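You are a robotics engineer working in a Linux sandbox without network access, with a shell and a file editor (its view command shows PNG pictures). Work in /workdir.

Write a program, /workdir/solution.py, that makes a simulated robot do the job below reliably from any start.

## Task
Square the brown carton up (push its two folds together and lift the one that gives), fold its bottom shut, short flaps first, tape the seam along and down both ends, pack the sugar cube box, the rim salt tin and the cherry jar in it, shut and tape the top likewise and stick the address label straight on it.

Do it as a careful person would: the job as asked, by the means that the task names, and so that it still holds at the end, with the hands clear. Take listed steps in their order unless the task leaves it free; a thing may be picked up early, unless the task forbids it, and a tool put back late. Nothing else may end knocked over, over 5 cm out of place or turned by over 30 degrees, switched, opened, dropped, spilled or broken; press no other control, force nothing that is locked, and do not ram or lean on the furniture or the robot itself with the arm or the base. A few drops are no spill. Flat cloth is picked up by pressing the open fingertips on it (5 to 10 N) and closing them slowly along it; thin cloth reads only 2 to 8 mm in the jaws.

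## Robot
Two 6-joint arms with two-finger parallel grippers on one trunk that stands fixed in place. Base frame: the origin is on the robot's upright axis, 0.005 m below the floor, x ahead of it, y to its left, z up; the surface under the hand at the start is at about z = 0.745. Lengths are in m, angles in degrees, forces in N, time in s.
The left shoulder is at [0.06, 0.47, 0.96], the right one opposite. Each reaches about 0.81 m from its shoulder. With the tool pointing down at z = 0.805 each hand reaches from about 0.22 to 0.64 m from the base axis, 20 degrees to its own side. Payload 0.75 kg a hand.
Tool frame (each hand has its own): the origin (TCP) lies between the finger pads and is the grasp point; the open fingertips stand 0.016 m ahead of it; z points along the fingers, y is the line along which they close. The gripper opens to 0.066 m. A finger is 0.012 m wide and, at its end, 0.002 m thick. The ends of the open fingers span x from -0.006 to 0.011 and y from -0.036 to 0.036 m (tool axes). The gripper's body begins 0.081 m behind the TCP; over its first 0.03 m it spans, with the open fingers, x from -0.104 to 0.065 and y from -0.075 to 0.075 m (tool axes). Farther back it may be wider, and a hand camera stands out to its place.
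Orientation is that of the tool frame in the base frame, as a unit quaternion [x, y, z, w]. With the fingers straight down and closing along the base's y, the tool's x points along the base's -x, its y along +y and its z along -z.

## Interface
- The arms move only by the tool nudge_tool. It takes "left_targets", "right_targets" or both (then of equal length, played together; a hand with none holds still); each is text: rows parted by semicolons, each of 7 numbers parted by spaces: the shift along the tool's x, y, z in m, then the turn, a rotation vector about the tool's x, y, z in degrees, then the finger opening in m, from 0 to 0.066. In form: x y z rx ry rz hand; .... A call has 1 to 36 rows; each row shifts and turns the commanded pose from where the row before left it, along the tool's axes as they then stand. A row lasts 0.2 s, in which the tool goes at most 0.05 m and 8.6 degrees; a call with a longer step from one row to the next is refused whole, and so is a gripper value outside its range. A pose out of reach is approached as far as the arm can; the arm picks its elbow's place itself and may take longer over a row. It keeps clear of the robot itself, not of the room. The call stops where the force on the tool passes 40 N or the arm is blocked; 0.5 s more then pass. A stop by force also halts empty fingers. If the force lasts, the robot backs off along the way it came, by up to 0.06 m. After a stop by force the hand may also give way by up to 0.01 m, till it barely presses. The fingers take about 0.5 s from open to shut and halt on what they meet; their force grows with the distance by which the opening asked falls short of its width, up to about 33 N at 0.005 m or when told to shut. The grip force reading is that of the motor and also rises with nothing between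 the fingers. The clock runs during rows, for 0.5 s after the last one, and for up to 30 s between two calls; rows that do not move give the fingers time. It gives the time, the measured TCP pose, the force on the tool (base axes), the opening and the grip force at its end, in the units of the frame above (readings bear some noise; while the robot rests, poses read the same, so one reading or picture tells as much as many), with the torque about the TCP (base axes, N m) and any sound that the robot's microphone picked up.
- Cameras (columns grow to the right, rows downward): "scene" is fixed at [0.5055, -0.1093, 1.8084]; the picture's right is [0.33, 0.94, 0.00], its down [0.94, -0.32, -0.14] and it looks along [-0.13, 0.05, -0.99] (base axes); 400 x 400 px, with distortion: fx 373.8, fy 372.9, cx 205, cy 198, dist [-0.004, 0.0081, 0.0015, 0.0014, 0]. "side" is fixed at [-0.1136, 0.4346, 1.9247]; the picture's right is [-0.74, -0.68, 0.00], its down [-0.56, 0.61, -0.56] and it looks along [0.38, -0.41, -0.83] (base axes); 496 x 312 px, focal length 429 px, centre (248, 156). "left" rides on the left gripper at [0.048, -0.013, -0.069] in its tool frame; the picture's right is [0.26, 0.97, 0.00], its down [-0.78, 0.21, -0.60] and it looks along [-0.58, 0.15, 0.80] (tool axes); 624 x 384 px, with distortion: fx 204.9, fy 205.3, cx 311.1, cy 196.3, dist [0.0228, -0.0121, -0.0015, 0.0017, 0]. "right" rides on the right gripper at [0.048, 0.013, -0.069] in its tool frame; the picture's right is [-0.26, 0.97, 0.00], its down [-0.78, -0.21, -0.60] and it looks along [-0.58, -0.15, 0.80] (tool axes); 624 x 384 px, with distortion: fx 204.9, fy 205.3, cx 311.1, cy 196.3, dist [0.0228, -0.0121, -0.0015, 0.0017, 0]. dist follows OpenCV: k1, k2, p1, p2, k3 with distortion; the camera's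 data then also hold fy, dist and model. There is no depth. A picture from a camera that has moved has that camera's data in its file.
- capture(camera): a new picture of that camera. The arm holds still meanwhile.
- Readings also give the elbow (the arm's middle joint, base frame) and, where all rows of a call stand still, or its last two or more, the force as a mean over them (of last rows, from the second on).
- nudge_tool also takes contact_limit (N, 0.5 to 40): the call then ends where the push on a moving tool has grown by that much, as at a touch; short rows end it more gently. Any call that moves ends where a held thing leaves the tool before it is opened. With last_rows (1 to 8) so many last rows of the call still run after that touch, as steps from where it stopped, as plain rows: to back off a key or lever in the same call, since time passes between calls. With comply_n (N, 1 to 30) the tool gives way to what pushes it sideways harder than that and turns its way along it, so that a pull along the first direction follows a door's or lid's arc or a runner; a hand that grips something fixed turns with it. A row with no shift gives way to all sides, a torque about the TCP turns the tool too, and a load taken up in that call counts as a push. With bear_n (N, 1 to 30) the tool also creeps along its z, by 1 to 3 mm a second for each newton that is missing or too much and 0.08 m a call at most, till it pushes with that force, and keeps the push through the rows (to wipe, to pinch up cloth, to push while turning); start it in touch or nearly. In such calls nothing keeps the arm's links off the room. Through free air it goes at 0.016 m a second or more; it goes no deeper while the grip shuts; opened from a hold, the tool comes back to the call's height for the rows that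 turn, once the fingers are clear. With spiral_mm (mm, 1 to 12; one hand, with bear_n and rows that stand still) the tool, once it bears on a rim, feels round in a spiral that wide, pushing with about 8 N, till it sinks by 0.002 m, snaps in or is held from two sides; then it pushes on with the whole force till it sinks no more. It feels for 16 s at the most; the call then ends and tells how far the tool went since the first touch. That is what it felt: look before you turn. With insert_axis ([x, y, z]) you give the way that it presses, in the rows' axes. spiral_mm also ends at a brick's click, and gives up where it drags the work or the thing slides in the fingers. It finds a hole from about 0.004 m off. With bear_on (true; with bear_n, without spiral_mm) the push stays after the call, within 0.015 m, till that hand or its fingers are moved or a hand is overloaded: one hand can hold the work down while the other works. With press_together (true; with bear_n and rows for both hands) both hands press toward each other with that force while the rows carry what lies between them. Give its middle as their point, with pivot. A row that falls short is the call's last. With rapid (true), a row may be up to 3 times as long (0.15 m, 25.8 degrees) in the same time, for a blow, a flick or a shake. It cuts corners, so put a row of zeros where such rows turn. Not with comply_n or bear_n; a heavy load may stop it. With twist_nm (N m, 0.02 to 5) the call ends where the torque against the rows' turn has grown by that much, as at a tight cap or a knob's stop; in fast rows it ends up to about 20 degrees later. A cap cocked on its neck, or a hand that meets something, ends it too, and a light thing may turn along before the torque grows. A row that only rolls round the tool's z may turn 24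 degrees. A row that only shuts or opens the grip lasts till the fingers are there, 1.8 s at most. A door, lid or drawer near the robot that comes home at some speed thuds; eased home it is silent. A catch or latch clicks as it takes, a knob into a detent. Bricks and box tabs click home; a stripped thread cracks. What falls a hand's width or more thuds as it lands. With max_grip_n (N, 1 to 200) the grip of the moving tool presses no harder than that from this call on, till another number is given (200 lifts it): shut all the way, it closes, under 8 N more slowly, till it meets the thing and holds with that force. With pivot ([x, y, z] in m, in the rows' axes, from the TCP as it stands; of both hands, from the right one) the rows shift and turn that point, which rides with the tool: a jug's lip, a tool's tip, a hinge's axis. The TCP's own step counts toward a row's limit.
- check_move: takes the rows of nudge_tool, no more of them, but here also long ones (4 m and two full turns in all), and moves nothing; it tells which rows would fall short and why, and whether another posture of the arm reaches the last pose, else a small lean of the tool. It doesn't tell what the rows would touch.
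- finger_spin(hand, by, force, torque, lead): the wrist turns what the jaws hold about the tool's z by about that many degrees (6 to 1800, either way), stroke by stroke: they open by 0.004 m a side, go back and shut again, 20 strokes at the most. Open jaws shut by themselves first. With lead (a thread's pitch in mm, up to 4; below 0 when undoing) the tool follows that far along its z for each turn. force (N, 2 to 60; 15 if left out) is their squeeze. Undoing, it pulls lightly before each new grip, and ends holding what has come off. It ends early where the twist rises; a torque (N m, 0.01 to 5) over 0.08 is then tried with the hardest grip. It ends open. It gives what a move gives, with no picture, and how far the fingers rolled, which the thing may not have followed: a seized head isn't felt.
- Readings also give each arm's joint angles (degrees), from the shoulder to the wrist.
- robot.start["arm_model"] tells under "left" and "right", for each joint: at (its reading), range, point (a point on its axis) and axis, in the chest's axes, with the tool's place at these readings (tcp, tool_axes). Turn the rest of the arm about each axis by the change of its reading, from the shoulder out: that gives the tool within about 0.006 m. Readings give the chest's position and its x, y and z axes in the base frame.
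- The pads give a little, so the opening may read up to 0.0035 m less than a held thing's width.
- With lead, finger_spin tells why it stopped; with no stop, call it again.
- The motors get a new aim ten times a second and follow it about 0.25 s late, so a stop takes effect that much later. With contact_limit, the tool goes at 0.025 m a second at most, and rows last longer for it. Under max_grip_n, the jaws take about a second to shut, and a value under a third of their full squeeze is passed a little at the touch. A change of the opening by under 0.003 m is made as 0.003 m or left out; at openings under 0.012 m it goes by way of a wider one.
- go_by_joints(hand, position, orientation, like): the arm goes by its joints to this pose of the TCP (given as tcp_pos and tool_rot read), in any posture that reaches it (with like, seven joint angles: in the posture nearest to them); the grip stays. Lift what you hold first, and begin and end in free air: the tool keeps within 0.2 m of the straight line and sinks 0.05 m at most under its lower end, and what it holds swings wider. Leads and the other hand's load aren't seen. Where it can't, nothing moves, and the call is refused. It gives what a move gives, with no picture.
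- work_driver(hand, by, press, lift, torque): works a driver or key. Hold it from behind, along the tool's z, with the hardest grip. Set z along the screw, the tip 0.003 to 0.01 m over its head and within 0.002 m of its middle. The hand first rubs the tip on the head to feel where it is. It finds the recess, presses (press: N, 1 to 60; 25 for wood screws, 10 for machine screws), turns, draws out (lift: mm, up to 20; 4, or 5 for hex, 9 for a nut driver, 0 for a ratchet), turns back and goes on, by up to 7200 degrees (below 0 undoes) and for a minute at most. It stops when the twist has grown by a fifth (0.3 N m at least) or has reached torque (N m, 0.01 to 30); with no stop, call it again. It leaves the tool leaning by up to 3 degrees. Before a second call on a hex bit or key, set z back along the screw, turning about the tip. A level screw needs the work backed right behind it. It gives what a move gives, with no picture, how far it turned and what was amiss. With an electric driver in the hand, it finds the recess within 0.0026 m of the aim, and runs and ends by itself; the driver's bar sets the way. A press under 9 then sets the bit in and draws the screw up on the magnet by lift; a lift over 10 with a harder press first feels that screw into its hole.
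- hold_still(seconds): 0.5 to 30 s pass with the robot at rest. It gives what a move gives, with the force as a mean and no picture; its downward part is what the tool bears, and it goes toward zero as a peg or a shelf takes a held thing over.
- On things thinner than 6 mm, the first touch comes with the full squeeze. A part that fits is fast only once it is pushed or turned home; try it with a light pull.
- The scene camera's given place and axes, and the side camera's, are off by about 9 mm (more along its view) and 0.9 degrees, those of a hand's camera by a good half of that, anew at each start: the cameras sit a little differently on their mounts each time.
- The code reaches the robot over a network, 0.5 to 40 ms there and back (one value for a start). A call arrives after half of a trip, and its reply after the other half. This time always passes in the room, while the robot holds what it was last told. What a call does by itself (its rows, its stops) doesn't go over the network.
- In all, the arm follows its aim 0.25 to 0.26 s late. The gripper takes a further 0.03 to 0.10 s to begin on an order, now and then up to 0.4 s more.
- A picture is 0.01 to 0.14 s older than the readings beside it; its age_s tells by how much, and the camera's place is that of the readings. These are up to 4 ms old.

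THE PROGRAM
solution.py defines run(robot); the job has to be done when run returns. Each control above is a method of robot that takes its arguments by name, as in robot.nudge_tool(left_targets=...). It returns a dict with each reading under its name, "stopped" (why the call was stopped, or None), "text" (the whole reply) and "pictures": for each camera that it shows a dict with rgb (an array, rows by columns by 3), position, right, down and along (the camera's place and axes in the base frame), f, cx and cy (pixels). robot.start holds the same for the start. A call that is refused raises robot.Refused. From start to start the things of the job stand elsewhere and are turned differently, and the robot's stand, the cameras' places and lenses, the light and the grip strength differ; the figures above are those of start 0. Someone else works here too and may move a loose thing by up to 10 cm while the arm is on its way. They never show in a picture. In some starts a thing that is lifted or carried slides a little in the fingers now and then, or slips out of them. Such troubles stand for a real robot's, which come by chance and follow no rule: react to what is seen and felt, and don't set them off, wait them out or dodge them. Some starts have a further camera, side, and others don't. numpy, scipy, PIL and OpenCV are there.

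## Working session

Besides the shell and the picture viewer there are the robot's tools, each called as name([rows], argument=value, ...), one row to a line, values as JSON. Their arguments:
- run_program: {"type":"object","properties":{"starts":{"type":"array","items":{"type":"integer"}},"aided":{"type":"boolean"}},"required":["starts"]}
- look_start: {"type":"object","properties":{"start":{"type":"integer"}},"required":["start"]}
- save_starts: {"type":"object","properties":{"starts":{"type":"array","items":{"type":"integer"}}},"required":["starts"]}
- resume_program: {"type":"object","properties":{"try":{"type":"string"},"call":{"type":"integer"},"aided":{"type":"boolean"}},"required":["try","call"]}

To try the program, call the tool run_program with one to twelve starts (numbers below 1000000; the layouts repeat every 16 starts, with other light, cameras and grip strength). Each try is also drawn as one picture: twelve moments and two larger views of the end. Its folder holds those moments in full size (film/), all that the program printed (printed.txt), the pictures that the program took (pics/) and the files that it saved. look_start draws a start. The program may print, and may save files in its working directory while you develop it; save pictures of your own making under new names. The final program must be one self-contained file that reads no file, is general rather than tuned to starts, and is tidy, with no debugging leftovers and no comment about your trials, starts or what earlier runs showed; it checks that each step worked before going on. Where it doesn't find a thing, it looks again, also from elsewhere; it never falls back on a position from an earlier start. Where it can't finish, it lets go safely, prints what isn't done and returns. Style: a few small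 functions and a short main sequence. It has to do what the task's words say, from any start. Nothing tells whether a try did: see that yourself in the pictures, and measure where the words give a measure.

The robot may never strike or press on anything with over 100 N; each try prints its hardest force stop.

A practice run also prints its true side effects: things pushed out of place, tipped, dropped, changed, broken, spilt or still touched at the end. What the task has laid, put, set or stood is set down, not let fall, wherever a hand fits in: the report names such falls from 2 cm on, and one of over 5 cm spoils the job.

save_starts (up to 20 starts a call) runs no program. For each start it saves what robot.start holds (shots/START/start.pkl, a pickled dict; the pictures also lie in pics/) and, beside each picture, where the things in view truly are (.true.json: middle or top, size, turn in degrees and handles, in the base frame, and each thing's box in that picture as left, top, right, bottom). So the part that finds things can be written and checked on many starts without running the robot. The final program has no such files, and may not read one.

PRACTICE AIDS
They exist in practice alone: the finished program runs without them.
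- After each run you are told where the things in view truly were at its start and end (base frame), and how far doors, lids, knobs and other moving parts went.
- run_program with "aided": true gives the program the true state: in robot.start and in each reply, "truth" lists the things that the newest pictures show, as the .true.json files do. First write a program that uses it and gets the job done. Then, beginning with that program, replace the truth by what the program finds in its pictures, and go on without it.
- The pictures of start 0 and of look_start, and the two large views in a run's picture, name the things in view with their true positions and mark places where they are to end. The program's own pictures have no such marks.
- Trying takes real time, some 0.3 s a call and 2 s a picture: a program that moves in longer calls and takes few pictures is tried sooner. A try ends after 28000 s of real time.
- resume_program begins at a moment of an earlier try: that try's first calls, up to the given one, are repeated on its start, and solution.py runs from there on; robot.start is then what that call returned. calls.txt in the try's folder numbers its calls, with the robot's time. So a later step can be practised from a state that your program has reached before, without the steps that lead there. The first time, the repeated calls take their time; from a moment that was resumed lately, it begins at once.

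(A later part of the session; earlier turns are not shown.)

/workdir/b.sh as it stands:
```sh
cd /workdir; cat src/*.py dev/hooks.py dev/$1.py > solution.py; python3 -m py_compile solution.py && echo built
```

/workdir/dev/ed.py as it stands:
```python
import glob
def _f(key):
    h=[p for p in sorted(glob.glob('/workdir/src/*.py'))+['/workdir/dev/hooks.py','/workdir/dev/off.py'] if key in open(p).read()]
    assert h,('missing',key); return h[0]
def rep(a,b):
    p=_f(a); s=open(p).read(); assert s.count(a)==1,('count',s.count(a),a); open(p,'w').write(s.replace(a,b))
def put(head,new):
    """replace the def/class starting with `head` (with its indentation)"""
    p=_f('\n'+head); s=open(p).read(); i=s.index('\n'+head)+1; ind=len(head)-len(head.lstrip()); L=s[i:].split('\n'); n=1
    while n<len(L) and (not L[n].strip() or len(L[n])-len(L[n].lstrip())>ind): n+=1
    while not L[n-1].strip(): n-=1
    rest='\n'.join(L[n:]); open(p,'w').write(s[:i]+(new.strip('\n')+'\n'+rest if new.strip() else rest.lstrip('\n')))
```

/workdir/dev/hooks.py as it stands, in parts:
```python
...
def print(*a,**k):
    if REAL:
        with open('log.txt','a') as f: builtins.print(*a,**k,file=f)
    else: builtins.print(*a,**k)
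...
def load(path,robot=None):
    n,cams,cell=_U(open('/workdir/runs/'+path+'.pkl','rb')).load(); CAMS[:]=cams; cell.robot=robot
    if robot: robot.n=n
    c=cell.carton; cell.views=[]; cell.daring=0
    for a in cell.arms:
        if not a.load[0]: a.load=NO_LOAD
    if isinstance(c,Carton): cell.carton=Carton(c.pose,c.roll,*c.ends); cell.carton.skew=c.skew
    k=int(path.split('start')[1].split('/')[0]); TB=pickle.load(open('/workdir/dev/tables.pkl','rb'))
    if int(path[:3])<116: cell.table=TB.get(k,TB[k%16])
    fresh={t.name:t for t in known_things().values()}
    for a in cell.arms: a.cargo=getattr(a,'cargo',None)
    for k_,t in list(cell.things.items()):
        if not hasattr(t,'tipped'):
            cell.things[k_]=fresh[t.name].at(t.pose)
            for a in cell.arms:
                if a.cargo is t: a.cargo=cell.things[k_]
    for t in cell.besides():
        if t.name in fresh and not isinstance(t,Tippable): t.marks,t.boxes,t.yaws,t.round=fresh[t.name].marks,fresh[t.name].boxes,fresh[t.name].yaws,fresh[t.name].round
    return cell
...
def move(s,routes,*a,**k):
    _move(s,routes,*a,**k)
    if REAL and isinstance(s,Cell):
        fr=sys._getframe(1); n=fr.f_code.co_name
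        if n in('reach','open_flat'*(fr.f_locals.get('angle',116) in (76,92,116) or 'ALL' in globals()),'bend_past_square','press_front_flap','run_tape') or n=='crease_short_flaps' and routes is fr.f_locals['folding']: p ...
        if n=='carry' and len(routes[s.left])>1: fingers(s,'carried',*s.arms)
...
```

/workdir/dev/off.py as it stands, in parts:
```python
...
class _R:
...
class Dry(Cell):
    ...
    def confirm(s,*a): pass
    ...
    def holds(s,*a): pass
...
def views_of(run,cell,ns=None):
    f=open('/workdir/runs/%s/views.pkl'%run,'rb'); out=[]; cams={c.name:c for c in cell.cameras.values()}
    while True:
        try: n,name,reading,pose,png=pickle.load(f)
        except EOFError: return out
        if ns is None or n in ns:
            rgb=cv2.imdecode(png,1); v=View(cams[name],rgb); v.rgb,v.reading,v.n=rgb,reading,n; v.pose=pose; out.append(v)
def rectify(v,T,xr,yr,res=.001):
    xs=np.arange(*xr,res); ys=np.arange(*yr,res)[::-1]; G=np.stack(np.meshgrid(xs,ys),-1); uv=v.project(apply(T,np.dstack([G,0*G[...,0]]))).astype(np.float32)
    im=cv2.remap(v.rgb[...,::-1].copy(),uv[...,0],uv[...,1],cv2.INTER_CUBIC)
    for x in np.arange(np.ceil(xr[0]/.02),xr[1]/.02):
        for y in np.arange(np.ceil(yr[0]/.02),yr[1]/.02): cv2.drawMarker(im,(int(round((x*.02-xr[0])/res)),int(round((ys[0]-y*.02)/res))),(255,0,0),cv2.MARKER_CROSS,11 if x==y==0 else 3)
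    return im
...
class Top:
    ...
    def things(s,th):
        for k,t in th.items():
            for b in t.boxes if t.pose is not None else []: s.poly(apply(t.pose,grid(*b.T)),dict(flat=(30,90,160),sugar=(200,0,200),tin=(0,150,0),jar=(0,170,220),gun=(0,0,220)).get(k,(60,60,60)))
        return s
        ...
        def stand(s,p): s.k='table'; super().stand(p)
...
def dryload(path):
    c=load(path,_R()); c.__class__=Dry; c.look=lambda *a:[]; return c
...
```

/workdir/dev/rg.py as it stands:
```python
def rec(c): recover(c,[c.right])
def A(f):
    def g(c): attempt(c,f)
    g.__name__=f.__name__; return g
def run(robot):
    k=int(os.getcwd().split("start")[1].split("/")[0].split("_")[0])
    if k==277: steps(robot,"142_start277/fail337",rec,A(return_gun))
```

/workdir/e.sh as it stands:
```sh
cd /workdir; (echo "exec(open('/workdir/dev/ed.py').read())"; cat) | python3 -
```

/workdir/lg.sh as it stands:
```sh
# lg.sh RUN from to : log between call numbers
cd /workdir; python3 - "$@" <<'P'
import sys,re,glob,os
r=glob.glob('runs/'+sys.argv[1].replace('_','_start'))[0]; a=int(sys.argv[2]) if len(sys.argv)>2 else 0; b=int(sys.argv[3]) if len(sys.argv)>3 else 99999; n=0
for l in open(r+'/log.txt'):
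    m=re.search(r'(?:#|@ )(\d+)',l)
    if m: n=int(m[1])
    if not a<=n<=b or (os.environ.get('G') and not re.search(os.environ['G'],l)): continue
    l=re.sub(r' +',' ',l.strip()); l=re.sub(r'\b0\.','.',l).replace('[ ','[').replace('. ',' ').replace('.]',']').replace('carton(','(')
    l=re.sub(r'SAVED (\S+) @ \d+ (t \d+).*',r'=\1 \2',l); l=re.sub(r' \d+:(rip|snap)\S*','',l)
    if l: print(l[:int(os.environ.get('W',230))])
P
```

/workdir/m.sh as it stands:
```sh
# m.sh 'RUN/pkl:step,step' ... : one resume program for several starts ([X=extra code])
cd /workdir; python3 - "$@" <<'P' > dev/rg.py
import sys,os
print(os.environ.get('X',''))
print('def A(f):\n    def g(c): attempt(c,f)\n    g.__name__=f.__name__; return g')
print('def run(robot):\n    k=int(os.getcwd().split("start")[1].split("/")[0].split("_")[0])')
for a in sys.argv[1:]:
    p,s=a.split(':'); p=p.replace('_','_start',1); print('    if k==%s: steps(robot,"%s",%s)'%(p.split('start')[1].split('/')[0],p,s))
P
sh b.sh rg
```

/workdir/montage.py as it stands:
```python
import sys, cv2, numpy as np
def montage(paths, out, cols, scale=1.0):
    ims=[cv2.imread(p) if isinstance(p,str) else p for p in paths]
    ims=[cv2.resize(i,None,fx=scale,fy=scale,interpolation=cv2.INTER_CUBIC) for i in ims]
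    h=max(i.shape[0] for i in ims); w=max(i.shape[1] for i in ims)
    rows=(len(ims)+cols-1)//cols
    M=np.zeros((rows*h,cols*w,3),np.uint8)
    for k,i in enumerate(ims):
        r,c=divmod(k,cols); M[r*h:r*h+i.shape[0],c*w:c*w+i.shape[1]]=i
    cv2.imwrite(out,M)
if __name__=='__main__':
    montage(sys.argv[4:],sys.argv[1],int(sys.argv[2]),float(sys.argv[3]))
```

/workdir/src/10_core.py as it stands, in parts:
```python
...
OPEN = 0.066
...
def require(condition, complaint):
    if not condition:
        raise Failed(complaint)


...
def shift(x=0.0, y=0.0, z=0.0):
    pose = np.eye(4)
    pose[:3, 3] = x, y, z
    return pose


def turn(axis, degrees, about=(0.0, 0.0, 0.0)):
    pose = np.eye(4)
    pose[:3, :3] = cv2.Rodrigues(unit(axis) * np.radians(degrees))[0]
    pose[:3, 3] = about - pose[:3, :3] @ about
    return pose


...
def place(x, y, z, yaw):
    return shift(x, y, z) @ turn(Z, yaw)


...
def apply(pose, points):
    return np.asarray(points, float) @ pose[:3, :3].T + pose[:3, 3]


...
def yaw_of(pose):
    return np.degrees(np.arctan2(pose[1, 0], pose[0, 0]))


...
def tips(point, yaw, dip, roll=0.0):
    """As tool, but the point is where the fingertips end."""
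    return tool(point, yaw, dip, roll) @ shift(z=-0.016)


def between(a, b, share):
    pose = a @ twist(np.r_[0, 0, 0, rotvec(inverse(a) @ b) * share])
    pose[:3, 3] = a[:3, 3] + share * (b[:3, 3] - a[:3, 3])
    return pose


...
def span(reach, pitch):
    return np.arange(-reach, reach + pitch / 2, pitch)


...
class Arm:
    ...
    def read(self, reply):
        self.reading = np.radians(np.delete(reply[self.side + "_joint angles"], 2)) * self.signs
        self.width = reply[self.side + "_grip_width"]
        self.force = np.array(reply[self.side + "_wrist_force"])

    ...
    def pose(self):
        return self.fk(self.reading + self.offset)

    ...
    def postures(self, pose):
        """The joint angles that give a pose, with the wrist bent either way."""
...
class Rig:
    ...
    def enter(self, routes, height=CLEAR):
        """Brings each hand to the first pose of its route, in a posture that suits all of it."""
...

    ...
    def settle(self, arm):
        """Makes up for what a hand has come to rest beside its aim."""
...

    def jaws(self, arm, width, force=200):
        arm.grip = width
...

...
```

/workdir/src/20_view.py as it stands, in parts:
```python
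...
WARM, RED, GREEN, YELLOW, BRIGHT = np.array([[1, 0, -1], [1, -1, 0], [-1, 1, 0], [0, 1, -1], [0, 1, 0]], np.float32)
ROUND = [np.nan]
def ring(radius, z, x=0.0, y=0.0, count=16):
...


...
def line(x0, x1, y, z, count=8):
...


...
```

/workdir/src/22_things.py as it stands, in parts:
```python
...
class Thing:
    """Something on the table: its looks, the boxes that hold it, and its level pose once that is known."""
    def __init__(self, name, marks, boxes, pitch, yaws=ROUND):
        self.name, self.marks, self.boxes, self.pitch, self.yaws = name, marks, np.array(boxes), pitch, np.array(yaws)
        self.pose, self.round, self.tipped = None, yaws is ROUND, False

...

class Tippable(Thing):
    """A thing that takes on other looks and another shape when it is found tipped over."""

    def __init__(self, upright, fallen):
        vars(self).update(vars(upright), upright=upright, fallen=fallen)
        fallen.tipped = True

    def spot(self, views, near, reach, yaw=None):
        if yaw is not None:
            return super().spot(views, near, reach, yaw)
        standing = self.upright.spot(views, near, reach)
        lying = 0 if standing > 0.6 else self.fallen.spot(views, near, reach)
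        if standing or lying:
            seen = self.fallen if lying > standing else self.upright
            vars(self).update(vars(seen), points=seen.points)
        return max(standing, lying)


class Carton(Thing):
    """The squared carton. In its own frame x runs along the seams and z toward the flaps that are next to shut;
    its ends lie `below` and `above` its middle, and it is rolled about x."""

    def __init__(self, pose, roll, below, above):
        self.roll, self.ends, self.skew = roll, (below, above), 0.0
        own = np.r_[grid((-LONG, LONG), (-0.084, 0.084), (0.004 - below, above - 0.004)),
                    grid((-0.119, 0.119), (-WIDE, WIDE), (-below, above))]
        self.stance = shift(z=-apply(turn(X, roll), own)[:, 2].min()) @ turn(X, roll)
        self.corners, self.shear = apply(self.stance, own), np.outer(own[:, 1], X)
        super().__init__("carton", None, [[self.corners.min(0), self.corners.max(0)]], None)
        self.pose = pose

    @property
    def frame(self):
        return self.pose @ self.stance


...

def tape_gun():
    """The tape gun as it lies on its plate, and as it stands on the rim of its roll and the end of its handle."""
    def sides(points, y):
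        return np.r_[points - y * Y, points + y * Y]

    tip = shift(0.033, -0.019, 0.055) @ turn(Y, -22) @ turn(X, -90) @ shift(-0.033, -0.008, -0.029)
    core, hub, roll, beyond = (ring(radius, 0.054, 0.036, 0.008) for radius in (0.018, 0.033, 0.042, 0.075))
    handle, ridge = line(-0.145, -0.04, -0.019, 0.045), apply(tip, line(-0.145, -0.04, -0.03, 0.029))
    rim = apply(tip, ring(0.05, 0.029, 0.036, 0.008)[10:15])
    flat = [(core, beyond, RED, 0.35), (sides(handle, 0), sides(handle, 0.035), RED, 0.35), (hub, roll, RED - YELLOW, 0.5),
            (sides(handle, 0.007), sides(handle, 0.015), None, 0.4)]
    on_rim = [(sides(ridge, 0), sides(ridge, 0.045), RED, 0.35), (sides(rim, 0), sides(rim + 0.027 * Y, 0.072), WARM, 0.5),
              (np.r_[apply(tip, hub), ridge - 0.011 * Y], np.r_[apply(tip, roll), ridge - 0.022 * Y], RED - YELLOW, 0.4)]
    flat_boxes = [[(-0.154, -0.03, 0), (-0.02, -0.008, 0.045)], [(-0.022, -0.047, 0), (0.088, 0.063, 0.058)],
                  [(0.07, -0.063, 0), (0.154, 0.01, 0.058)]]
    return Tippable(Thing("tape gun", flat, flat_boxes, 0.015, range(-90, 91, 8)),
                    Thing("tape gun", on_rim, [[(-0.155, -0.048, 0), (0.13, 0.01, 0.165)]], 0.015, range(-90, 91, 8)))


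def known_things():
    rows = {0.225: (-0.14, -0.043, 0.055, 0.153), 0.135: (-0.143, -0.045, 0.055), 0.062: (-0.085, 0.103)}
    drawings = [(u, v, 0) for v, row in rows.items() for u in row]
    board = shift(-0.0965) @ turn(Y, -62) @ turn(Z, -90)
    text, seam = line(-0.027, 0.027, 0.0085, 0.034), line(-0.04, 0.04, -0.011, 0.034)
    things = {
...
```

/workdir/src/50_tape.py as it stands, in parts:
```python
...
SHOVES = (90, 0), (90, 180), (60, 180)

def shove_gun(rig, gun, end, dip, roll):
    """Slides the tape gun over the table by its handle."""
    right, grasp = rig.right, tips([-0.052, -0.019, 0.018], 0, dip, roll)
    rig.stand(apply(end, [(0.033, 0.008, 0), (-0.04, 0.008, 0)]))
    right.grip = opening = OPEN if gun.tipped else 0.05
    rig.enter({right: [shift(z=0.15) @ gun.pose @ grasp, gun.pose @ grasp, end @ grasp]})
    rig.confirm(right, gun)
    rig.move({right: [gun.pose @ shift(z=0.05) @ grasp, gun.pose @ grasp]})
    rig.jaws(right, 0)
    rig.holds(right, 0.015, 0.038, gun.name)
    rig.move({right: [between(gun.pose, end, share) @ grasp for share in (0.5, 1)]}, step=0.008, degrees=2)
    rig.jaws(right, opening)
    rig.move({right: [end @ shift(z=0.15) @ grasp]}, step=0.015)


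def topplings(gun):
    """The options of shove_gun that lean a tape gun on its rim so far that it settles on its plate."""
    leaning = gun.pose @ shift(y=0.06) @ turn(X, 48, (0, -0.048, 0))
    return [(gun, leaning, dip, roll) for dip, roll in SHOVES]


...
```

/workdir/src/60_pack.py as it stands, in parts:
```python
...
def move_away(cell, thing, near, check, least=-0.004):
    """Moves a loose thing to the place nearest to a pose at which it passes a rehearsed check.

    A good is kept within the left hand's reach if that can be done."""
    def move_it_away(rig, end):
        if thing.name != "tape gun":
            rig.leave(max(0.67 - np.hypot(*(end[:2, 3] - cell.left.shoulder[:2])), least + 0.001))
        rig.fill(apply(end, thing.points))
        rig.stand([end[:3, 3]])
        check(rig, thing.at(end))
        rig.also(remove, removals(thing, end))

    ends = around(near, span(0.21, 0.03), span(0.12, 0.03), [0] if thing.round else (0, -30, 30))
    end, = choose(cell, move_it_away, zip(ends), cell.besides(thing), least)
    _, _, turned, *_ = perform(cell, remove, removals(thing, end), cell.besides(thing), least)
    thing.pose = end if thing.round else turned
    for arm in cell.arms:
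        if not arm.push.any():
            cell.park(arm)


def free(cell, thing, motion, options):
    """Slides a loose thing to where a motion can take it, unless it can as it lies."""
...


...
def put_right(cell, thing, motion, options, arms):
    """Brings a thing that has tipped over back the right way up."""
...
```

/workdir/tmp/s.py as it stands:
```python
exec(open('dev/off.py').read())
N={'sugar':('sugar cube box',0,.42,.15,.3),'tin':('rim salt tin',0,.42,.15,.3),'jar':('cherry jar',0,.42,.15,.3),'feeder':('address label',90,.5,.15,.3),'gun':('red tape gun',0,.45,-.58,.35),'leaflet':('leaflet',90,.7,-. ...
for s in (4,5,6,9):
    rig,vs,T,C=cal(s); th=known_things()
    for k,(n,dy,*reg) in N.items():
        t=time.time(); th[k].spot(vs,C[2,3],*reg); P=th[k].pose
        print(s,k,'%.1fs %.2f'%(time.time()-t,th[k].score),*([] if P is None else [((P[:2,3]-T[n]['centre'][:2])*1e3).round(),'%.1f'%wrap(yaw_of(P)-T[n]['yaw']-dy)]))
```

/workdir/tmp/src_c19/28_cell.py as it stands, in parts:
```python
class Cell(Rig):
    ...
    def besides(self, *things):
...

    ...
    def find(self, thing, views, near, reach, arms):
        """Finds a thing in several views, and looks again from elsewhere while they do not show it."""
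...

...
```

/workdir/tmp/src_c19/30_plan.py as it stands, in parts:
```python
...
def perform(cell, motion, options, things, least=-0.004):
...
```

View /workdir/tmp/a.png

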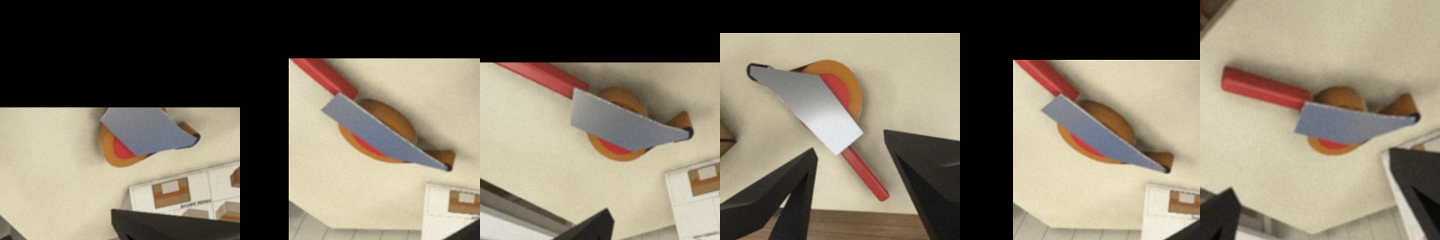

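```bash
cd /workdir; cat > tmp/a.py <<'E'
exec(open('dev/off.py').read())
c=load('142_start277/fail337',_R()); z=c.gun_home[2,3]
vs=views_of('145_start277',c,[381,369]); [v.settle() for v in vs]
T=place(.490,-.548,z,48)@shift(0,.038,.058)
cv2.imwrite('tmp/a.png',np.hstack([rectify(v,T,(-.18,.18),(-.12,.06),.0006) for v in vs]))
E
python3 tmp/a.py
```

```text
(no output)
```

View /workdir/tmp/a.png

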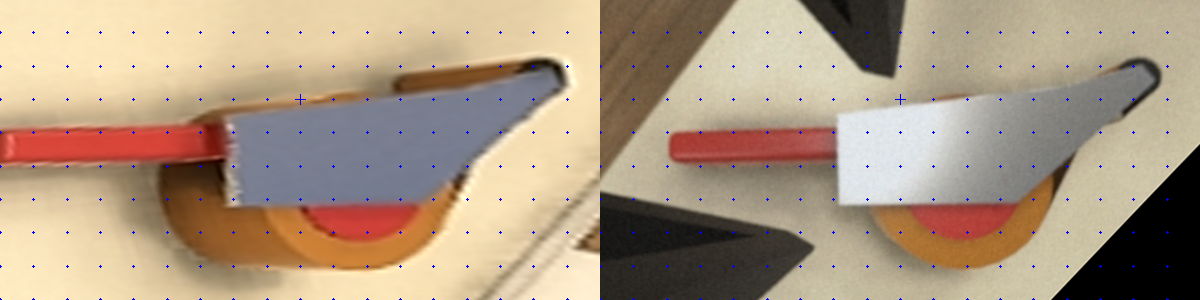

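```bash
cd /workdir; sh e.sh <<'E'
s=open('src/22_things.py').read()
a=s.index('class Tippable('); b=s.index('class Carton(')
rep(s[a:b],'''class Tippable(Thing):
    """A thing with looks and a shape for each number of quarter turns by which it may be found `tipped` over."""

    def __init__(self, *postures):
        vars(self).update(vars(postures[0]), postures=postures)

    def spot(self, views, near, reach, yaw=None):
        if yaw is not None:
            return super().spot(views, near, reach, yaw)
        best = 0
        for tipped, posture in enumerate(self.postures):
            score = 0 if best > 0.6 and not self.tipped else posture.spot(views, near, reach)
            if score > best:
                best = score
                vars(self).update(vars(posture), points=posture.points, tipped=tipped)
        return best


''')
rep("self.pose, self.round, self.tipped = None, yaws is ROUND, False","self.pose, self.round, self.tipped = None, yaws is ROUND, 0")
put("def tape_gun(",'''def tape_gun():
    """The tape gun as it lies on its plate, stands on the rim of its roll, and lies on its hub."""
    def sides(points, y):
        return np.r_[points - y * Y, points + y * Y]

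    def posture(marks, *boxes):
        return Thing("tape gun", marks, boxes, 0.015, range(-90, 91, 8))

    tip = shift(0.033, -0.019, 0.055) @ turn(Y, -22) @ turn(X, -90) @ shift(-0.033, -0.008, -0.029)
    core, hub, roll, beyond = (ring(radius, 0.054, 0.036, 0.008) for radius in (0.018, 0.033, 0.042, 0.075))
    handle, ridge = line(-0.145, -0.04, -0.019, 0.045), apply(tip, line(-0.145, -0.04, -0.03, 0.029))
    rough, sharp = (sides(handle, 0), sides(handle, 0.035), RED, 0.35), (sides(handle, 0.007), sides(handle, 0.015), None, 0.4)
    rim = apply(tip, ring(0.05, 0.029, 0.036, 0.008)[10:15])
    bare_hub, bare_roll = hub[10:15] - 0.054 * Y, roll[10:15] - 0.054 * Y
    return Tippable(
        posture([(core, beyond, RED, 0.35), rough, (hub, roll, RED - YELLOW, 0.5), sharp],
                [(-0.154, -0.03, 0), (-0.02, -0.008, 0.045)], [(-0.022, -0.047, 0), (0.088, 0.063, 0.058)],
                [(0.07, -0.063, 0), (0.154, 0.01, 0.058)]),
        posture([(sides(ridge, 0), sides(ridge, 0.045), RED, 0.35), (sides(rim, 0), sides(rim + 0.027 * Y, 0.072), WARM, 0.5),
                 (np.r_[apply(tip, hub), ridge - 0.011 * Y], np.r_[apply(tip, roll), ridge - 0.022 * Y], RED - YELLOW, 0.4)],
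                [(-0.155, -0.048, 0), (0.13, 0.01, 0.165)]),
        posture([(bare_roll, bare_roll + 0.05 * Y, WARM, 0.9), rough, (bare_hub, bare_roll, RED - YELLOW, 0.5), sharp],
                [(-0.154, -0.03, 0), (-0.04, -0.008, 0.045)], [(-0.04, -0.101, 0), (0.154, 0.025, 0.058)]))
''')
put("def topplings(",'''def topplings(gun):
    """The options of shove_gun that lean a tipped tape gun so far that it settles a quarter turn on."""
    aside, lean, edge = ((0.06, 48, -0.048), (0.07, 80, -0.101))[gun.tipped - 1]
    return [(gun, gun.pose @ shift(y=aside) @ turn(X, lean, (0, edge, 0)), dip, roll) for dip, roll in SHOVES]
''')
put("def shove_gun(",'''def shove_gun(rig, gun, end, dip, roll, lean=0, edge=0.0):
    """Slides the tape gun over the table by its handle, and leans it over an edge that lies so far to its left."""
    right, grasp = rig.right, tips([-0.052 - 0.008 * gun.tipped, -0.019, 0.018], 0, dip, roll)

    def route():
        poses = [between(gun.pose, end, share) @ turn(X, share * lean, edge * Y) for share in (0.25, 0.5, 0.75, 1)]
        return [pose @ grasp for pose in (*poses, poses[-1] @ shift(z=0.06), shift(z=0.09) @ poses[-1] @ shift(z=0.06))]

    rig.stand(apply(end, [(0.033, 0.008, 0), (-0.04, 0.008, 0)]))
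    right.grip = opening = OPEN if gun.tipped else 0.05
    rig.enter({right: [shift(z=0.15) @ gun.pose @ grasp, gun.pose @ grasp, *route()]})
    rig.confirm(right, gun)
    rig.move({right: [gun.pose @ shift(z=0.05) @ grasp, gun.pose @ grasp]})
    rig.jaws(right, 0)
    rig.holds(right, 0.015, 0.038, gun.name)
    rig.move({right: route()[:4]}, step=0.008, degrees=2)
    rig.jaws(right, opening)
    rig.move({right: route()[4:]}, step=0.015)
''')
put("def topplings(",'''def topplings(gun):
    """The options of shove_gun that lean a tipped tape gun so far that it settles a quarter turn on."""
    lean, edge = ((48, -0.048), (80, -0.101))[gun.tipped - 1]
    return [(gun, gun.pose @ shift(y=0.07), dip, roll, lean, edge) for dip, roll in SHOVES]
''')
rep("[0] if thing.round else (0, -30, 30))","[0] if thing.round else span(30 + 30 * thing.tipped, 30))")
rep("        if not hasattr(t,'tipped'):","        if not hasattr(t,'postures'):")
E
cat > tmp/a.py <<'E'
exec(open('dev/off.py').read())
c=load('142_start277/fail337',_R()); z=c.gun_home[2,3]; g=c.things['gun']
for run,sets in (('145_start277',([354,355],[354,355,361,362],[375,376],[428,429])),('142_start277',([347,348],)),('144_start277',([354,355],[444,445],[522,523]))):
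  for ns in sets:
    vs=views_of(run,c,ns); [v.settle() for v in vs]; print(run,ns,g.spot(vs,np.array([.63,-.66,z]),.2),g.tipped)
    if ns==[428,429]: g.spot(views_of(run,c,[381]),g.pose[:3,3],.06,yaw_of(g.pose))
for p in ((.46,-.52,48),(.523,-.664,40),(.62,-.72,31),(.35,-.55,0),(.45,-.6,20),(.7,-.6,10)):
    c=dryload('142_start277/fail337'); g=c.things['gun']; z=c.gun_home[2,3]
    vars(g).update(vars(g.postures[2]),points=g.postures[2].points,tipped=2); g.pose=place(p[0],p[1],z,p[2])
    try: put_right(c, g, shove_gun, topplings, [c.right])
    except Failed as e: print(e)
E
python3 tmp/a.py | cut -c1-250 | tr '\n' '~' | sed 's/~  spot gun/ /g' | tr '~' '\n'
```

```text
  spot gun 0.23 NO  0.27 NO  0.48 (0.467 -0.522 50)
145_start277 [354, 355] 0.4820534005314928 2  0.33 (0.529 -0.555 21)  0.38 (0.620 -0.439 42)  0.64 (0.466 -0.523 50)
145_start277 [354, 355, 361, 362] 0.6419986578890544 2  0.32 (0.501 -0.548 23)  0.30 (0.431 -0.500 68)  0.76 (0.463 -0.524 49)
145_start277 [375, 376] 0.7610045740791636 2  0.39 (0.500 -0.550 19)  0.41 (0.432 -0.490 70)  0.81 (0.470 -0.522 44)
145_start277 [428, 429] 0.8065966185823177 2  0.91 (0.466 -0.525 50)  0.37 (0.520 -0.657 41)  0.75 (0.523 -0.664 40)  0.39 (0.552 -0.594 61)
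142_start277 [347, 348] 0.7459546725479567 1  0.39 (0.544 -0.699 41)  0.64 (0.536 -0.690 48)  0.34 (0.547 -0.612 69)
144_start277 [354, 355] 0.636631346147696 1  0.61 (0.660 -0.644 29)
144_start277 [444, 445] 0.6124243048857122 0  0.47 (0.679 -0.644 27)  0.35 (0.648 -0.623 45)  0.21 NO
144_start277 [522, 523] 0.47479696245202757 0
 ?shove_gun 0s no;move_it_away 0s [(0.460 -0.520 18)] ; remove 0s [shove_gun gun(0.460 -0.520 48) (0.460 -0.520 18) 90 0] ; shove_gun 0s [gun(0.460 -0.520 18) (0.438 -0.453 18) 60 180 80 -0.101] ; the tape gun has tipped over
 ?shove_gun 0s no;move_it_away 1s [(0.523 -0.604 10)] shove_gun=6; remove 0s [shove_gun gun(0.523 -0.664 40) (0.523 -0.604 10) 90 0] ; shove_gun 0s [gun(0.523 -0.604 10) (0.511 -0.535 10) 60 180 80 -0.101] joint=6; the tape gun has tipped over
 ?shove_gun 0s no;move_it_away 1s [(0.530 -0.660 1)] shove_gun=3; remove 0s [shove_gun gun(0.620 -0.720 31) (0.530 -0.660 1) 60 180] ; shove_gun 0s [gun(0.530 -0.660 1) (0.529 -0.590 1) 60 180 80 -0.101] joint=3; the tape gun has tipped over
 ?shove_gun 0s no;move_it_away 0s [(0.410 -0.520 0)] remove=10; remove 0s [shove_gun gun(0.350 -0.550 0) (0.410 -0.520 0) 90 180] base/r30=10; shove_gun 0s [gun(0.410 -0.520 0) (0.410 -0.450 0) 90 180 80 -0.101] ; the tape gun has tipped over
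 ?shove_gun 0s no;move_it_away 0s [(0.450 -0.540 20)] ; remove 0s [shove_gun gun(0.450 -0.600 20) (0.450 -0.540 20) 90 0] ; shove_gun 0s [gun(0.450 -0.540 20) (0.426 -0.474 20) 60 180 80 -0.101] ; the tape gun has tipped over
 ?shove_gun 0s no;move_it_away 1s [(0.580 -0.540 10)] ; remove 0s [shove_gun gun(0.700 -0.600 10) (0.580 -0.540 10) 60 180] ; shove_gun 0s [gun(0.580 -0.540 10) (0.568 -0.471 10) 60 180 80 -0.101] ; the tape gun has tipped over
```

```bash
cd /workdir; sh e.sh <<'E'
put("def put_right(",'''def put_right(cell, thing, motion, options, arms):
    """Brings a thing that has tipped over back the right way up."""
    while before := thing.tipped:
        free(cell, thing, motion, options)
        perform(cell, motion, options(thing), cell.besides(thing))
        cell.find(thing, [], thing.pose[:3, 3], 0.15, arms)
        require(thing.tipped < before, "the %s has tipped over" % thing.name)
''')
rep("        if not hasattr(t,'postures'):","        if not hasattr(t,'postures') and (k_ in('gun','jar') or not hasattr(t,'tipped')):")
E
head -3 runs/145_start277/calls.txt; sed -n '/^36[6-9] /p' runs/145_start277/calls.txt; X='def rec(c): c.find(c.things["gun"],[],np.array([.63,-.66,c.gun_home[2,3]]),.2,[c.right])' sh m.sh 145_277/rec369:rec,'A(tape)','A(return_gun)'
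```

```text
1 0.8 s go_by_joints
2 1.5 s go_by_joints
3 3.0 s nudge_tool
366 582.0 s nudge_tool
367 583.0 s hold_still
368 583.0 s capture
369 583.1 s capture
built
```

resume_program(try="145_start277", call=369, aided=true)

```text
start 277: the program ran to its end; ended at 855 s after 167 calls; force stops 0; side effects: gift carton back bottom is still touched; gift carton front bottom is still touched; picture: runs/146_start277/film.png
truly, at the start (base frame, m): brown carton middle [0.485, -0.222, 0.733], turned -89.0 degrees; sugar cube box middle [0.289, -0.013, 0.748], turned -69.0 degrees; brown carton inside top [0.436, -0.223, 0.819], turned -89.0 degrees; rim salt tin middle [0.437, 0.182, 0.748], turned 88.0 degrees; cherry jar middle [0.337, 0.171, 0.761], turned -63.0 degrees; address label middle [0.566, 0.072, 0.806], turned -69.0 degrees; brown carton left bottom flap middle [0.389, -0.189, 0.739], turned to 0.0 degrees (shut 90.0, open 0.0); brown carton front bottom flap middle [0.386, -0.224, 0.733], turned to 0.0 degrees (shut 90.0, open 0.0); brown carton left wall middle [0.484, -0.187, 0.739], turned to 2.0 degrees (shut 90.0, open 0.0); label feeder middle [0.59, 0.082, 0.768], turned -69.0 degrees; brown carton back bottom flap middle [0.39, -0.394, 0.742], turned to 0.0 degrees (shut 90.0, open 0.0); brown carton left top flap middle [0.579, -0.185, 0.739], turned to 0.0 degrees (shut 90.0, open 0.0); brown carton right bottom flap middle [0.395, -0.429, 0.736], turned to -0.0 degrees (shut 90.0, open 0.0); brown carton back wall middle [0.489, -0.392, 0.742], turned to 178.0 degrees (shut 90.0, open 0.0); brown carton front top flap middle [0.584, -0.22, 0.733], turned to 0.0 degrees (shut 90.0, open 0.0); brown carton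 right wall middle [0.49, -0.427, 0.736], turned to 2.0 degrees (shut 90.0, open 0.0)
truly, at the end (base frame, m): brown carton middle [0.336, -0.246, 0.872], turned -44.0 degrees; sugar cube box middle [0.286, -0.002, 0.748], turned -67.0 degrees; brown carton inside top [0.396, -0.183, 0.922], turned -44.0 degrees; rim salt tin middle [0.437, 0.182, 0.748], turned 88.0 degrees; cherry jar middle [0.337, 0.171, 0.761], turned -63.0 degrees; address label middle [0.566, 0.072, 0.806], turned -69.0 degrees; brown carton left bottom flap middle [0.338, -0.125, 0.924], turned to 90.0 degrees (shut 90.0, open 0.0); brown carton left wall middle [0.306, -0.097, 0.872], turned to 92.0 degrees (shut 90.0, open 0.0); brown carton front bottom flap middle [0.366, -0.215, 0.928], turned to 90.2 degrees (shut 90.0, open 0.0); brown carton back bottom flap middle [0.422, -0.147, 0.928], turned to 90.2 degrees (shut 90.0, open 0.0); brown carton back wall middle [0.452, -0.116, 0.872], turned to 88.0 degrees (shut 90.0, open 0.0); brown carton right bottom flap middle [0.45, -0.236, 0.924], turned to 90.0 degrees (shut 90.0, open 0.0); brown carton left top flap middle [0.306, -0.097, 0.777], turned to 0.0 degrees (shut 90.0, open 0.0); brown carton front top flap middle [0.337, -0.245, 0.773], turned to 1.6 degrees (shut 90.0, open 0.0); brown carton back top flap middle [0.451, -0.116, 0.773], turned to 0.2 degrees (shut 90.0, open 0.0); brown carton right wall middle [0.482, -0.265, 0.872], turned to 92.0 degrees (shut 90.0, open 0.0)
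truly, parts that move: brown carton left bottom flap turns from 90 (shut) to 0 (open) degrees: 0 at the start, 0 to 90 on the way, 90 at the end; brown carton front bottom flap turns from 90 (shut) to 0 (open) degrees: 0 at the start, 0 to 90.2 on the way, 90.2 at the end; brown carton left wall turns from 90 (shut) to 0 (open) degrees: 2 at the start, 2 to 92.1 on the way, 92 at the end; brown carton back bottom flap turns from 90 (shut) to 0 (open) degrees: 0 at the start, 0 to 90.2 on the way, 90.2 at the end; brown carton left top flap turns from 90 (shut) to 0 (open) degrees: 0 at the start, 0 to 0 on the way, 0 at the end; brown carton right bottom flap turns from 90 (shut) to 0 (open) degrees: -0 at the start, -0 to 90 on the way, 90 at the end; brown carton back wall turns from 90 (shut) to 0 (open) degrees: 178 at the start, 87.9 to 178 on the way, 88 at the end; brown carton front top flap turns from 90 (shut) to 0 (open) degrees: 0 at the start, 0 to 1.7 on the way, 1.6 at the end
```

```bash
cd /workdir; W=220 sh lg.sh 146_277 | grep -v "run_ta \| LOC " | sed 's/: the force on.*//; s/\[[-0-9 ]*\] *-*[0-9]*$//' | cut -c1-200 | tr '\n' '~' | sed 's/~spot gun/ /g' | tr '~' '\n' | cut -c1-330; cat > tmp/a.py <<'E'
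exec(open('dev/off.py').read())
c=load('142_start277/fail337',_R())
vs=[v for v in views_of('146_start277',c) if v.camera.name=='right']; print([v.n for v in vs])
ims=[cv2.resize(v.rgb[...,::-1],(390,240),interpolation=cv2.INTER_AREA) for v in vs][:8]
ims+=[0*ims[0]]*(-len(ims)%4)
cv2.imwrite('tmp/a.png',np.vstack([np.hstack(ims[i:i+4]) for i in range(0,len(ims),4)]))
E
python3 tmp/a.py
```

```text
spot gun .22 NO  .26 NO  .48 (.467 -.522 50)
=rec376 t 590
?room_to_tape 0s [(.399 -.178 -43) 118 0] room 15; ?shove_gun 0s no; plan move_it_away 0s room 15 [(.467 -.522 20)]
plan remove 0s room 15 [shove_gun gun(.467 -.522 50) (.467 -.522 20) 90 0]  .92 (.466 -.521 49) 
plan shove_gun 0s room 15 [gun(.467 -.522 20) (.443 -.456 20) 60 180 80 -.101]  .92 (.467 -.523 21)   .38 (.437 -.584 20)   .61 (.434 -.594 26)   .36 (.328 -.631 64) 
?shove_gun 0s [gun(.434 -.594 26) (.403 -.532 26) 90 0 48 -.048] room 15; plan shove_gun 0s room 15 [gun(.434 -.594 26) (.403 -.532 26) 90 0 48 -.048]  .70 (.452 -.597 18)   .27 NO  .62 (.460 -.587 23)   .34 (.405 -.550 50) 
?room_to_tape 0s [(.399 -.178 -44) 118 0] room 15; ?shove_gun 0s [gun(.460 -.587 23) (.433 -.522 23) 90 0 48 -.048] room 15; plan shove_gun 0s room 15 [gun(.460 -.587 23) (.433 -.522 23) 90 0 48 -.048  .64 (.481 -.586 19)   .27 NO  .59 (.463 -.586 22)   .30 (.447 -.528 54) 
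?room_to_tape 0s [(.399 -.178 -44) 118 0] room 15; ?shove_gun 0s [gun(.463 -.586 22) (.436 -.522 22) 90 0 48 -.048] room 15; plan shove_gun 0s room 15 [gun(.463 -.586 22) (.436 -.522 22) 90 0 48 -.048  .63 (.480 -.586 19) 
#465 nudge_tool None heard: thud
?room_to_tape 0s [(.399 -.178 -44) 118 0] room 15; ?shove_gun 0s [gun(.480 -.586 19) (.458 -.520 19) 90 0 48 -.048] room 15; plan shove_gun 0s room 15 [gun(.480 -.586 19) (.458 -.520 19) 90 0 48 -.048  .27 NO  .30 NO  .27 NO  .56 (.375 -.492 47) 
?room_to_tape 0s [(.399 -.178 -43) 118 0] room 15; ?shove_gun 0s no; plan move_it_away 0s room 6 [(.405 -.402 47)]
plan remove 0s room 15 [shove_gun gun(.375 -.492 47) (.405 -.402 47) 90 0]  .89 (.376 -.491 43) 
plan shove_gun 0s room 6 [gun(.405 -.402 47) (.354 -.355 47) 60 180 80 -.101]  .90 (.403 -.403 47)   .41 (.411 -.498 48)   .78 (.405 -.484 58)   .44 (.333 -.543 77) 
?shove_gun 0s no; plan move_it_away 0s room 14 [(.435 -.484 58)]
plan remove 0s room 15 [shove_gun gun(.405 -.484 58) (.435 -.484 58) 90 0]  .71 (.424 -.473 53)   .37 (.414 -.495 48)   .73 (.405 -.483 59)   .36 (.333 -.543 76) 
FAILED the tape gun has been moved ['g', 'attempt', 'tape', 'put_right', 'free', 'move_away', 'perform', 'remove', 'shove_gun', 'confirm']
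#536 err [-1 -6 -3] yaw -.2 roll 0 tilt -.0 th 92 fl 90 90 90 90 | 0 ? 1 0
=fail t 854
[375, 381, 393, 405, 411, 417, 428, 434, 440, 451, 457, 469, 475, 481, 492, 498, 510, 522, 528, 534]
```

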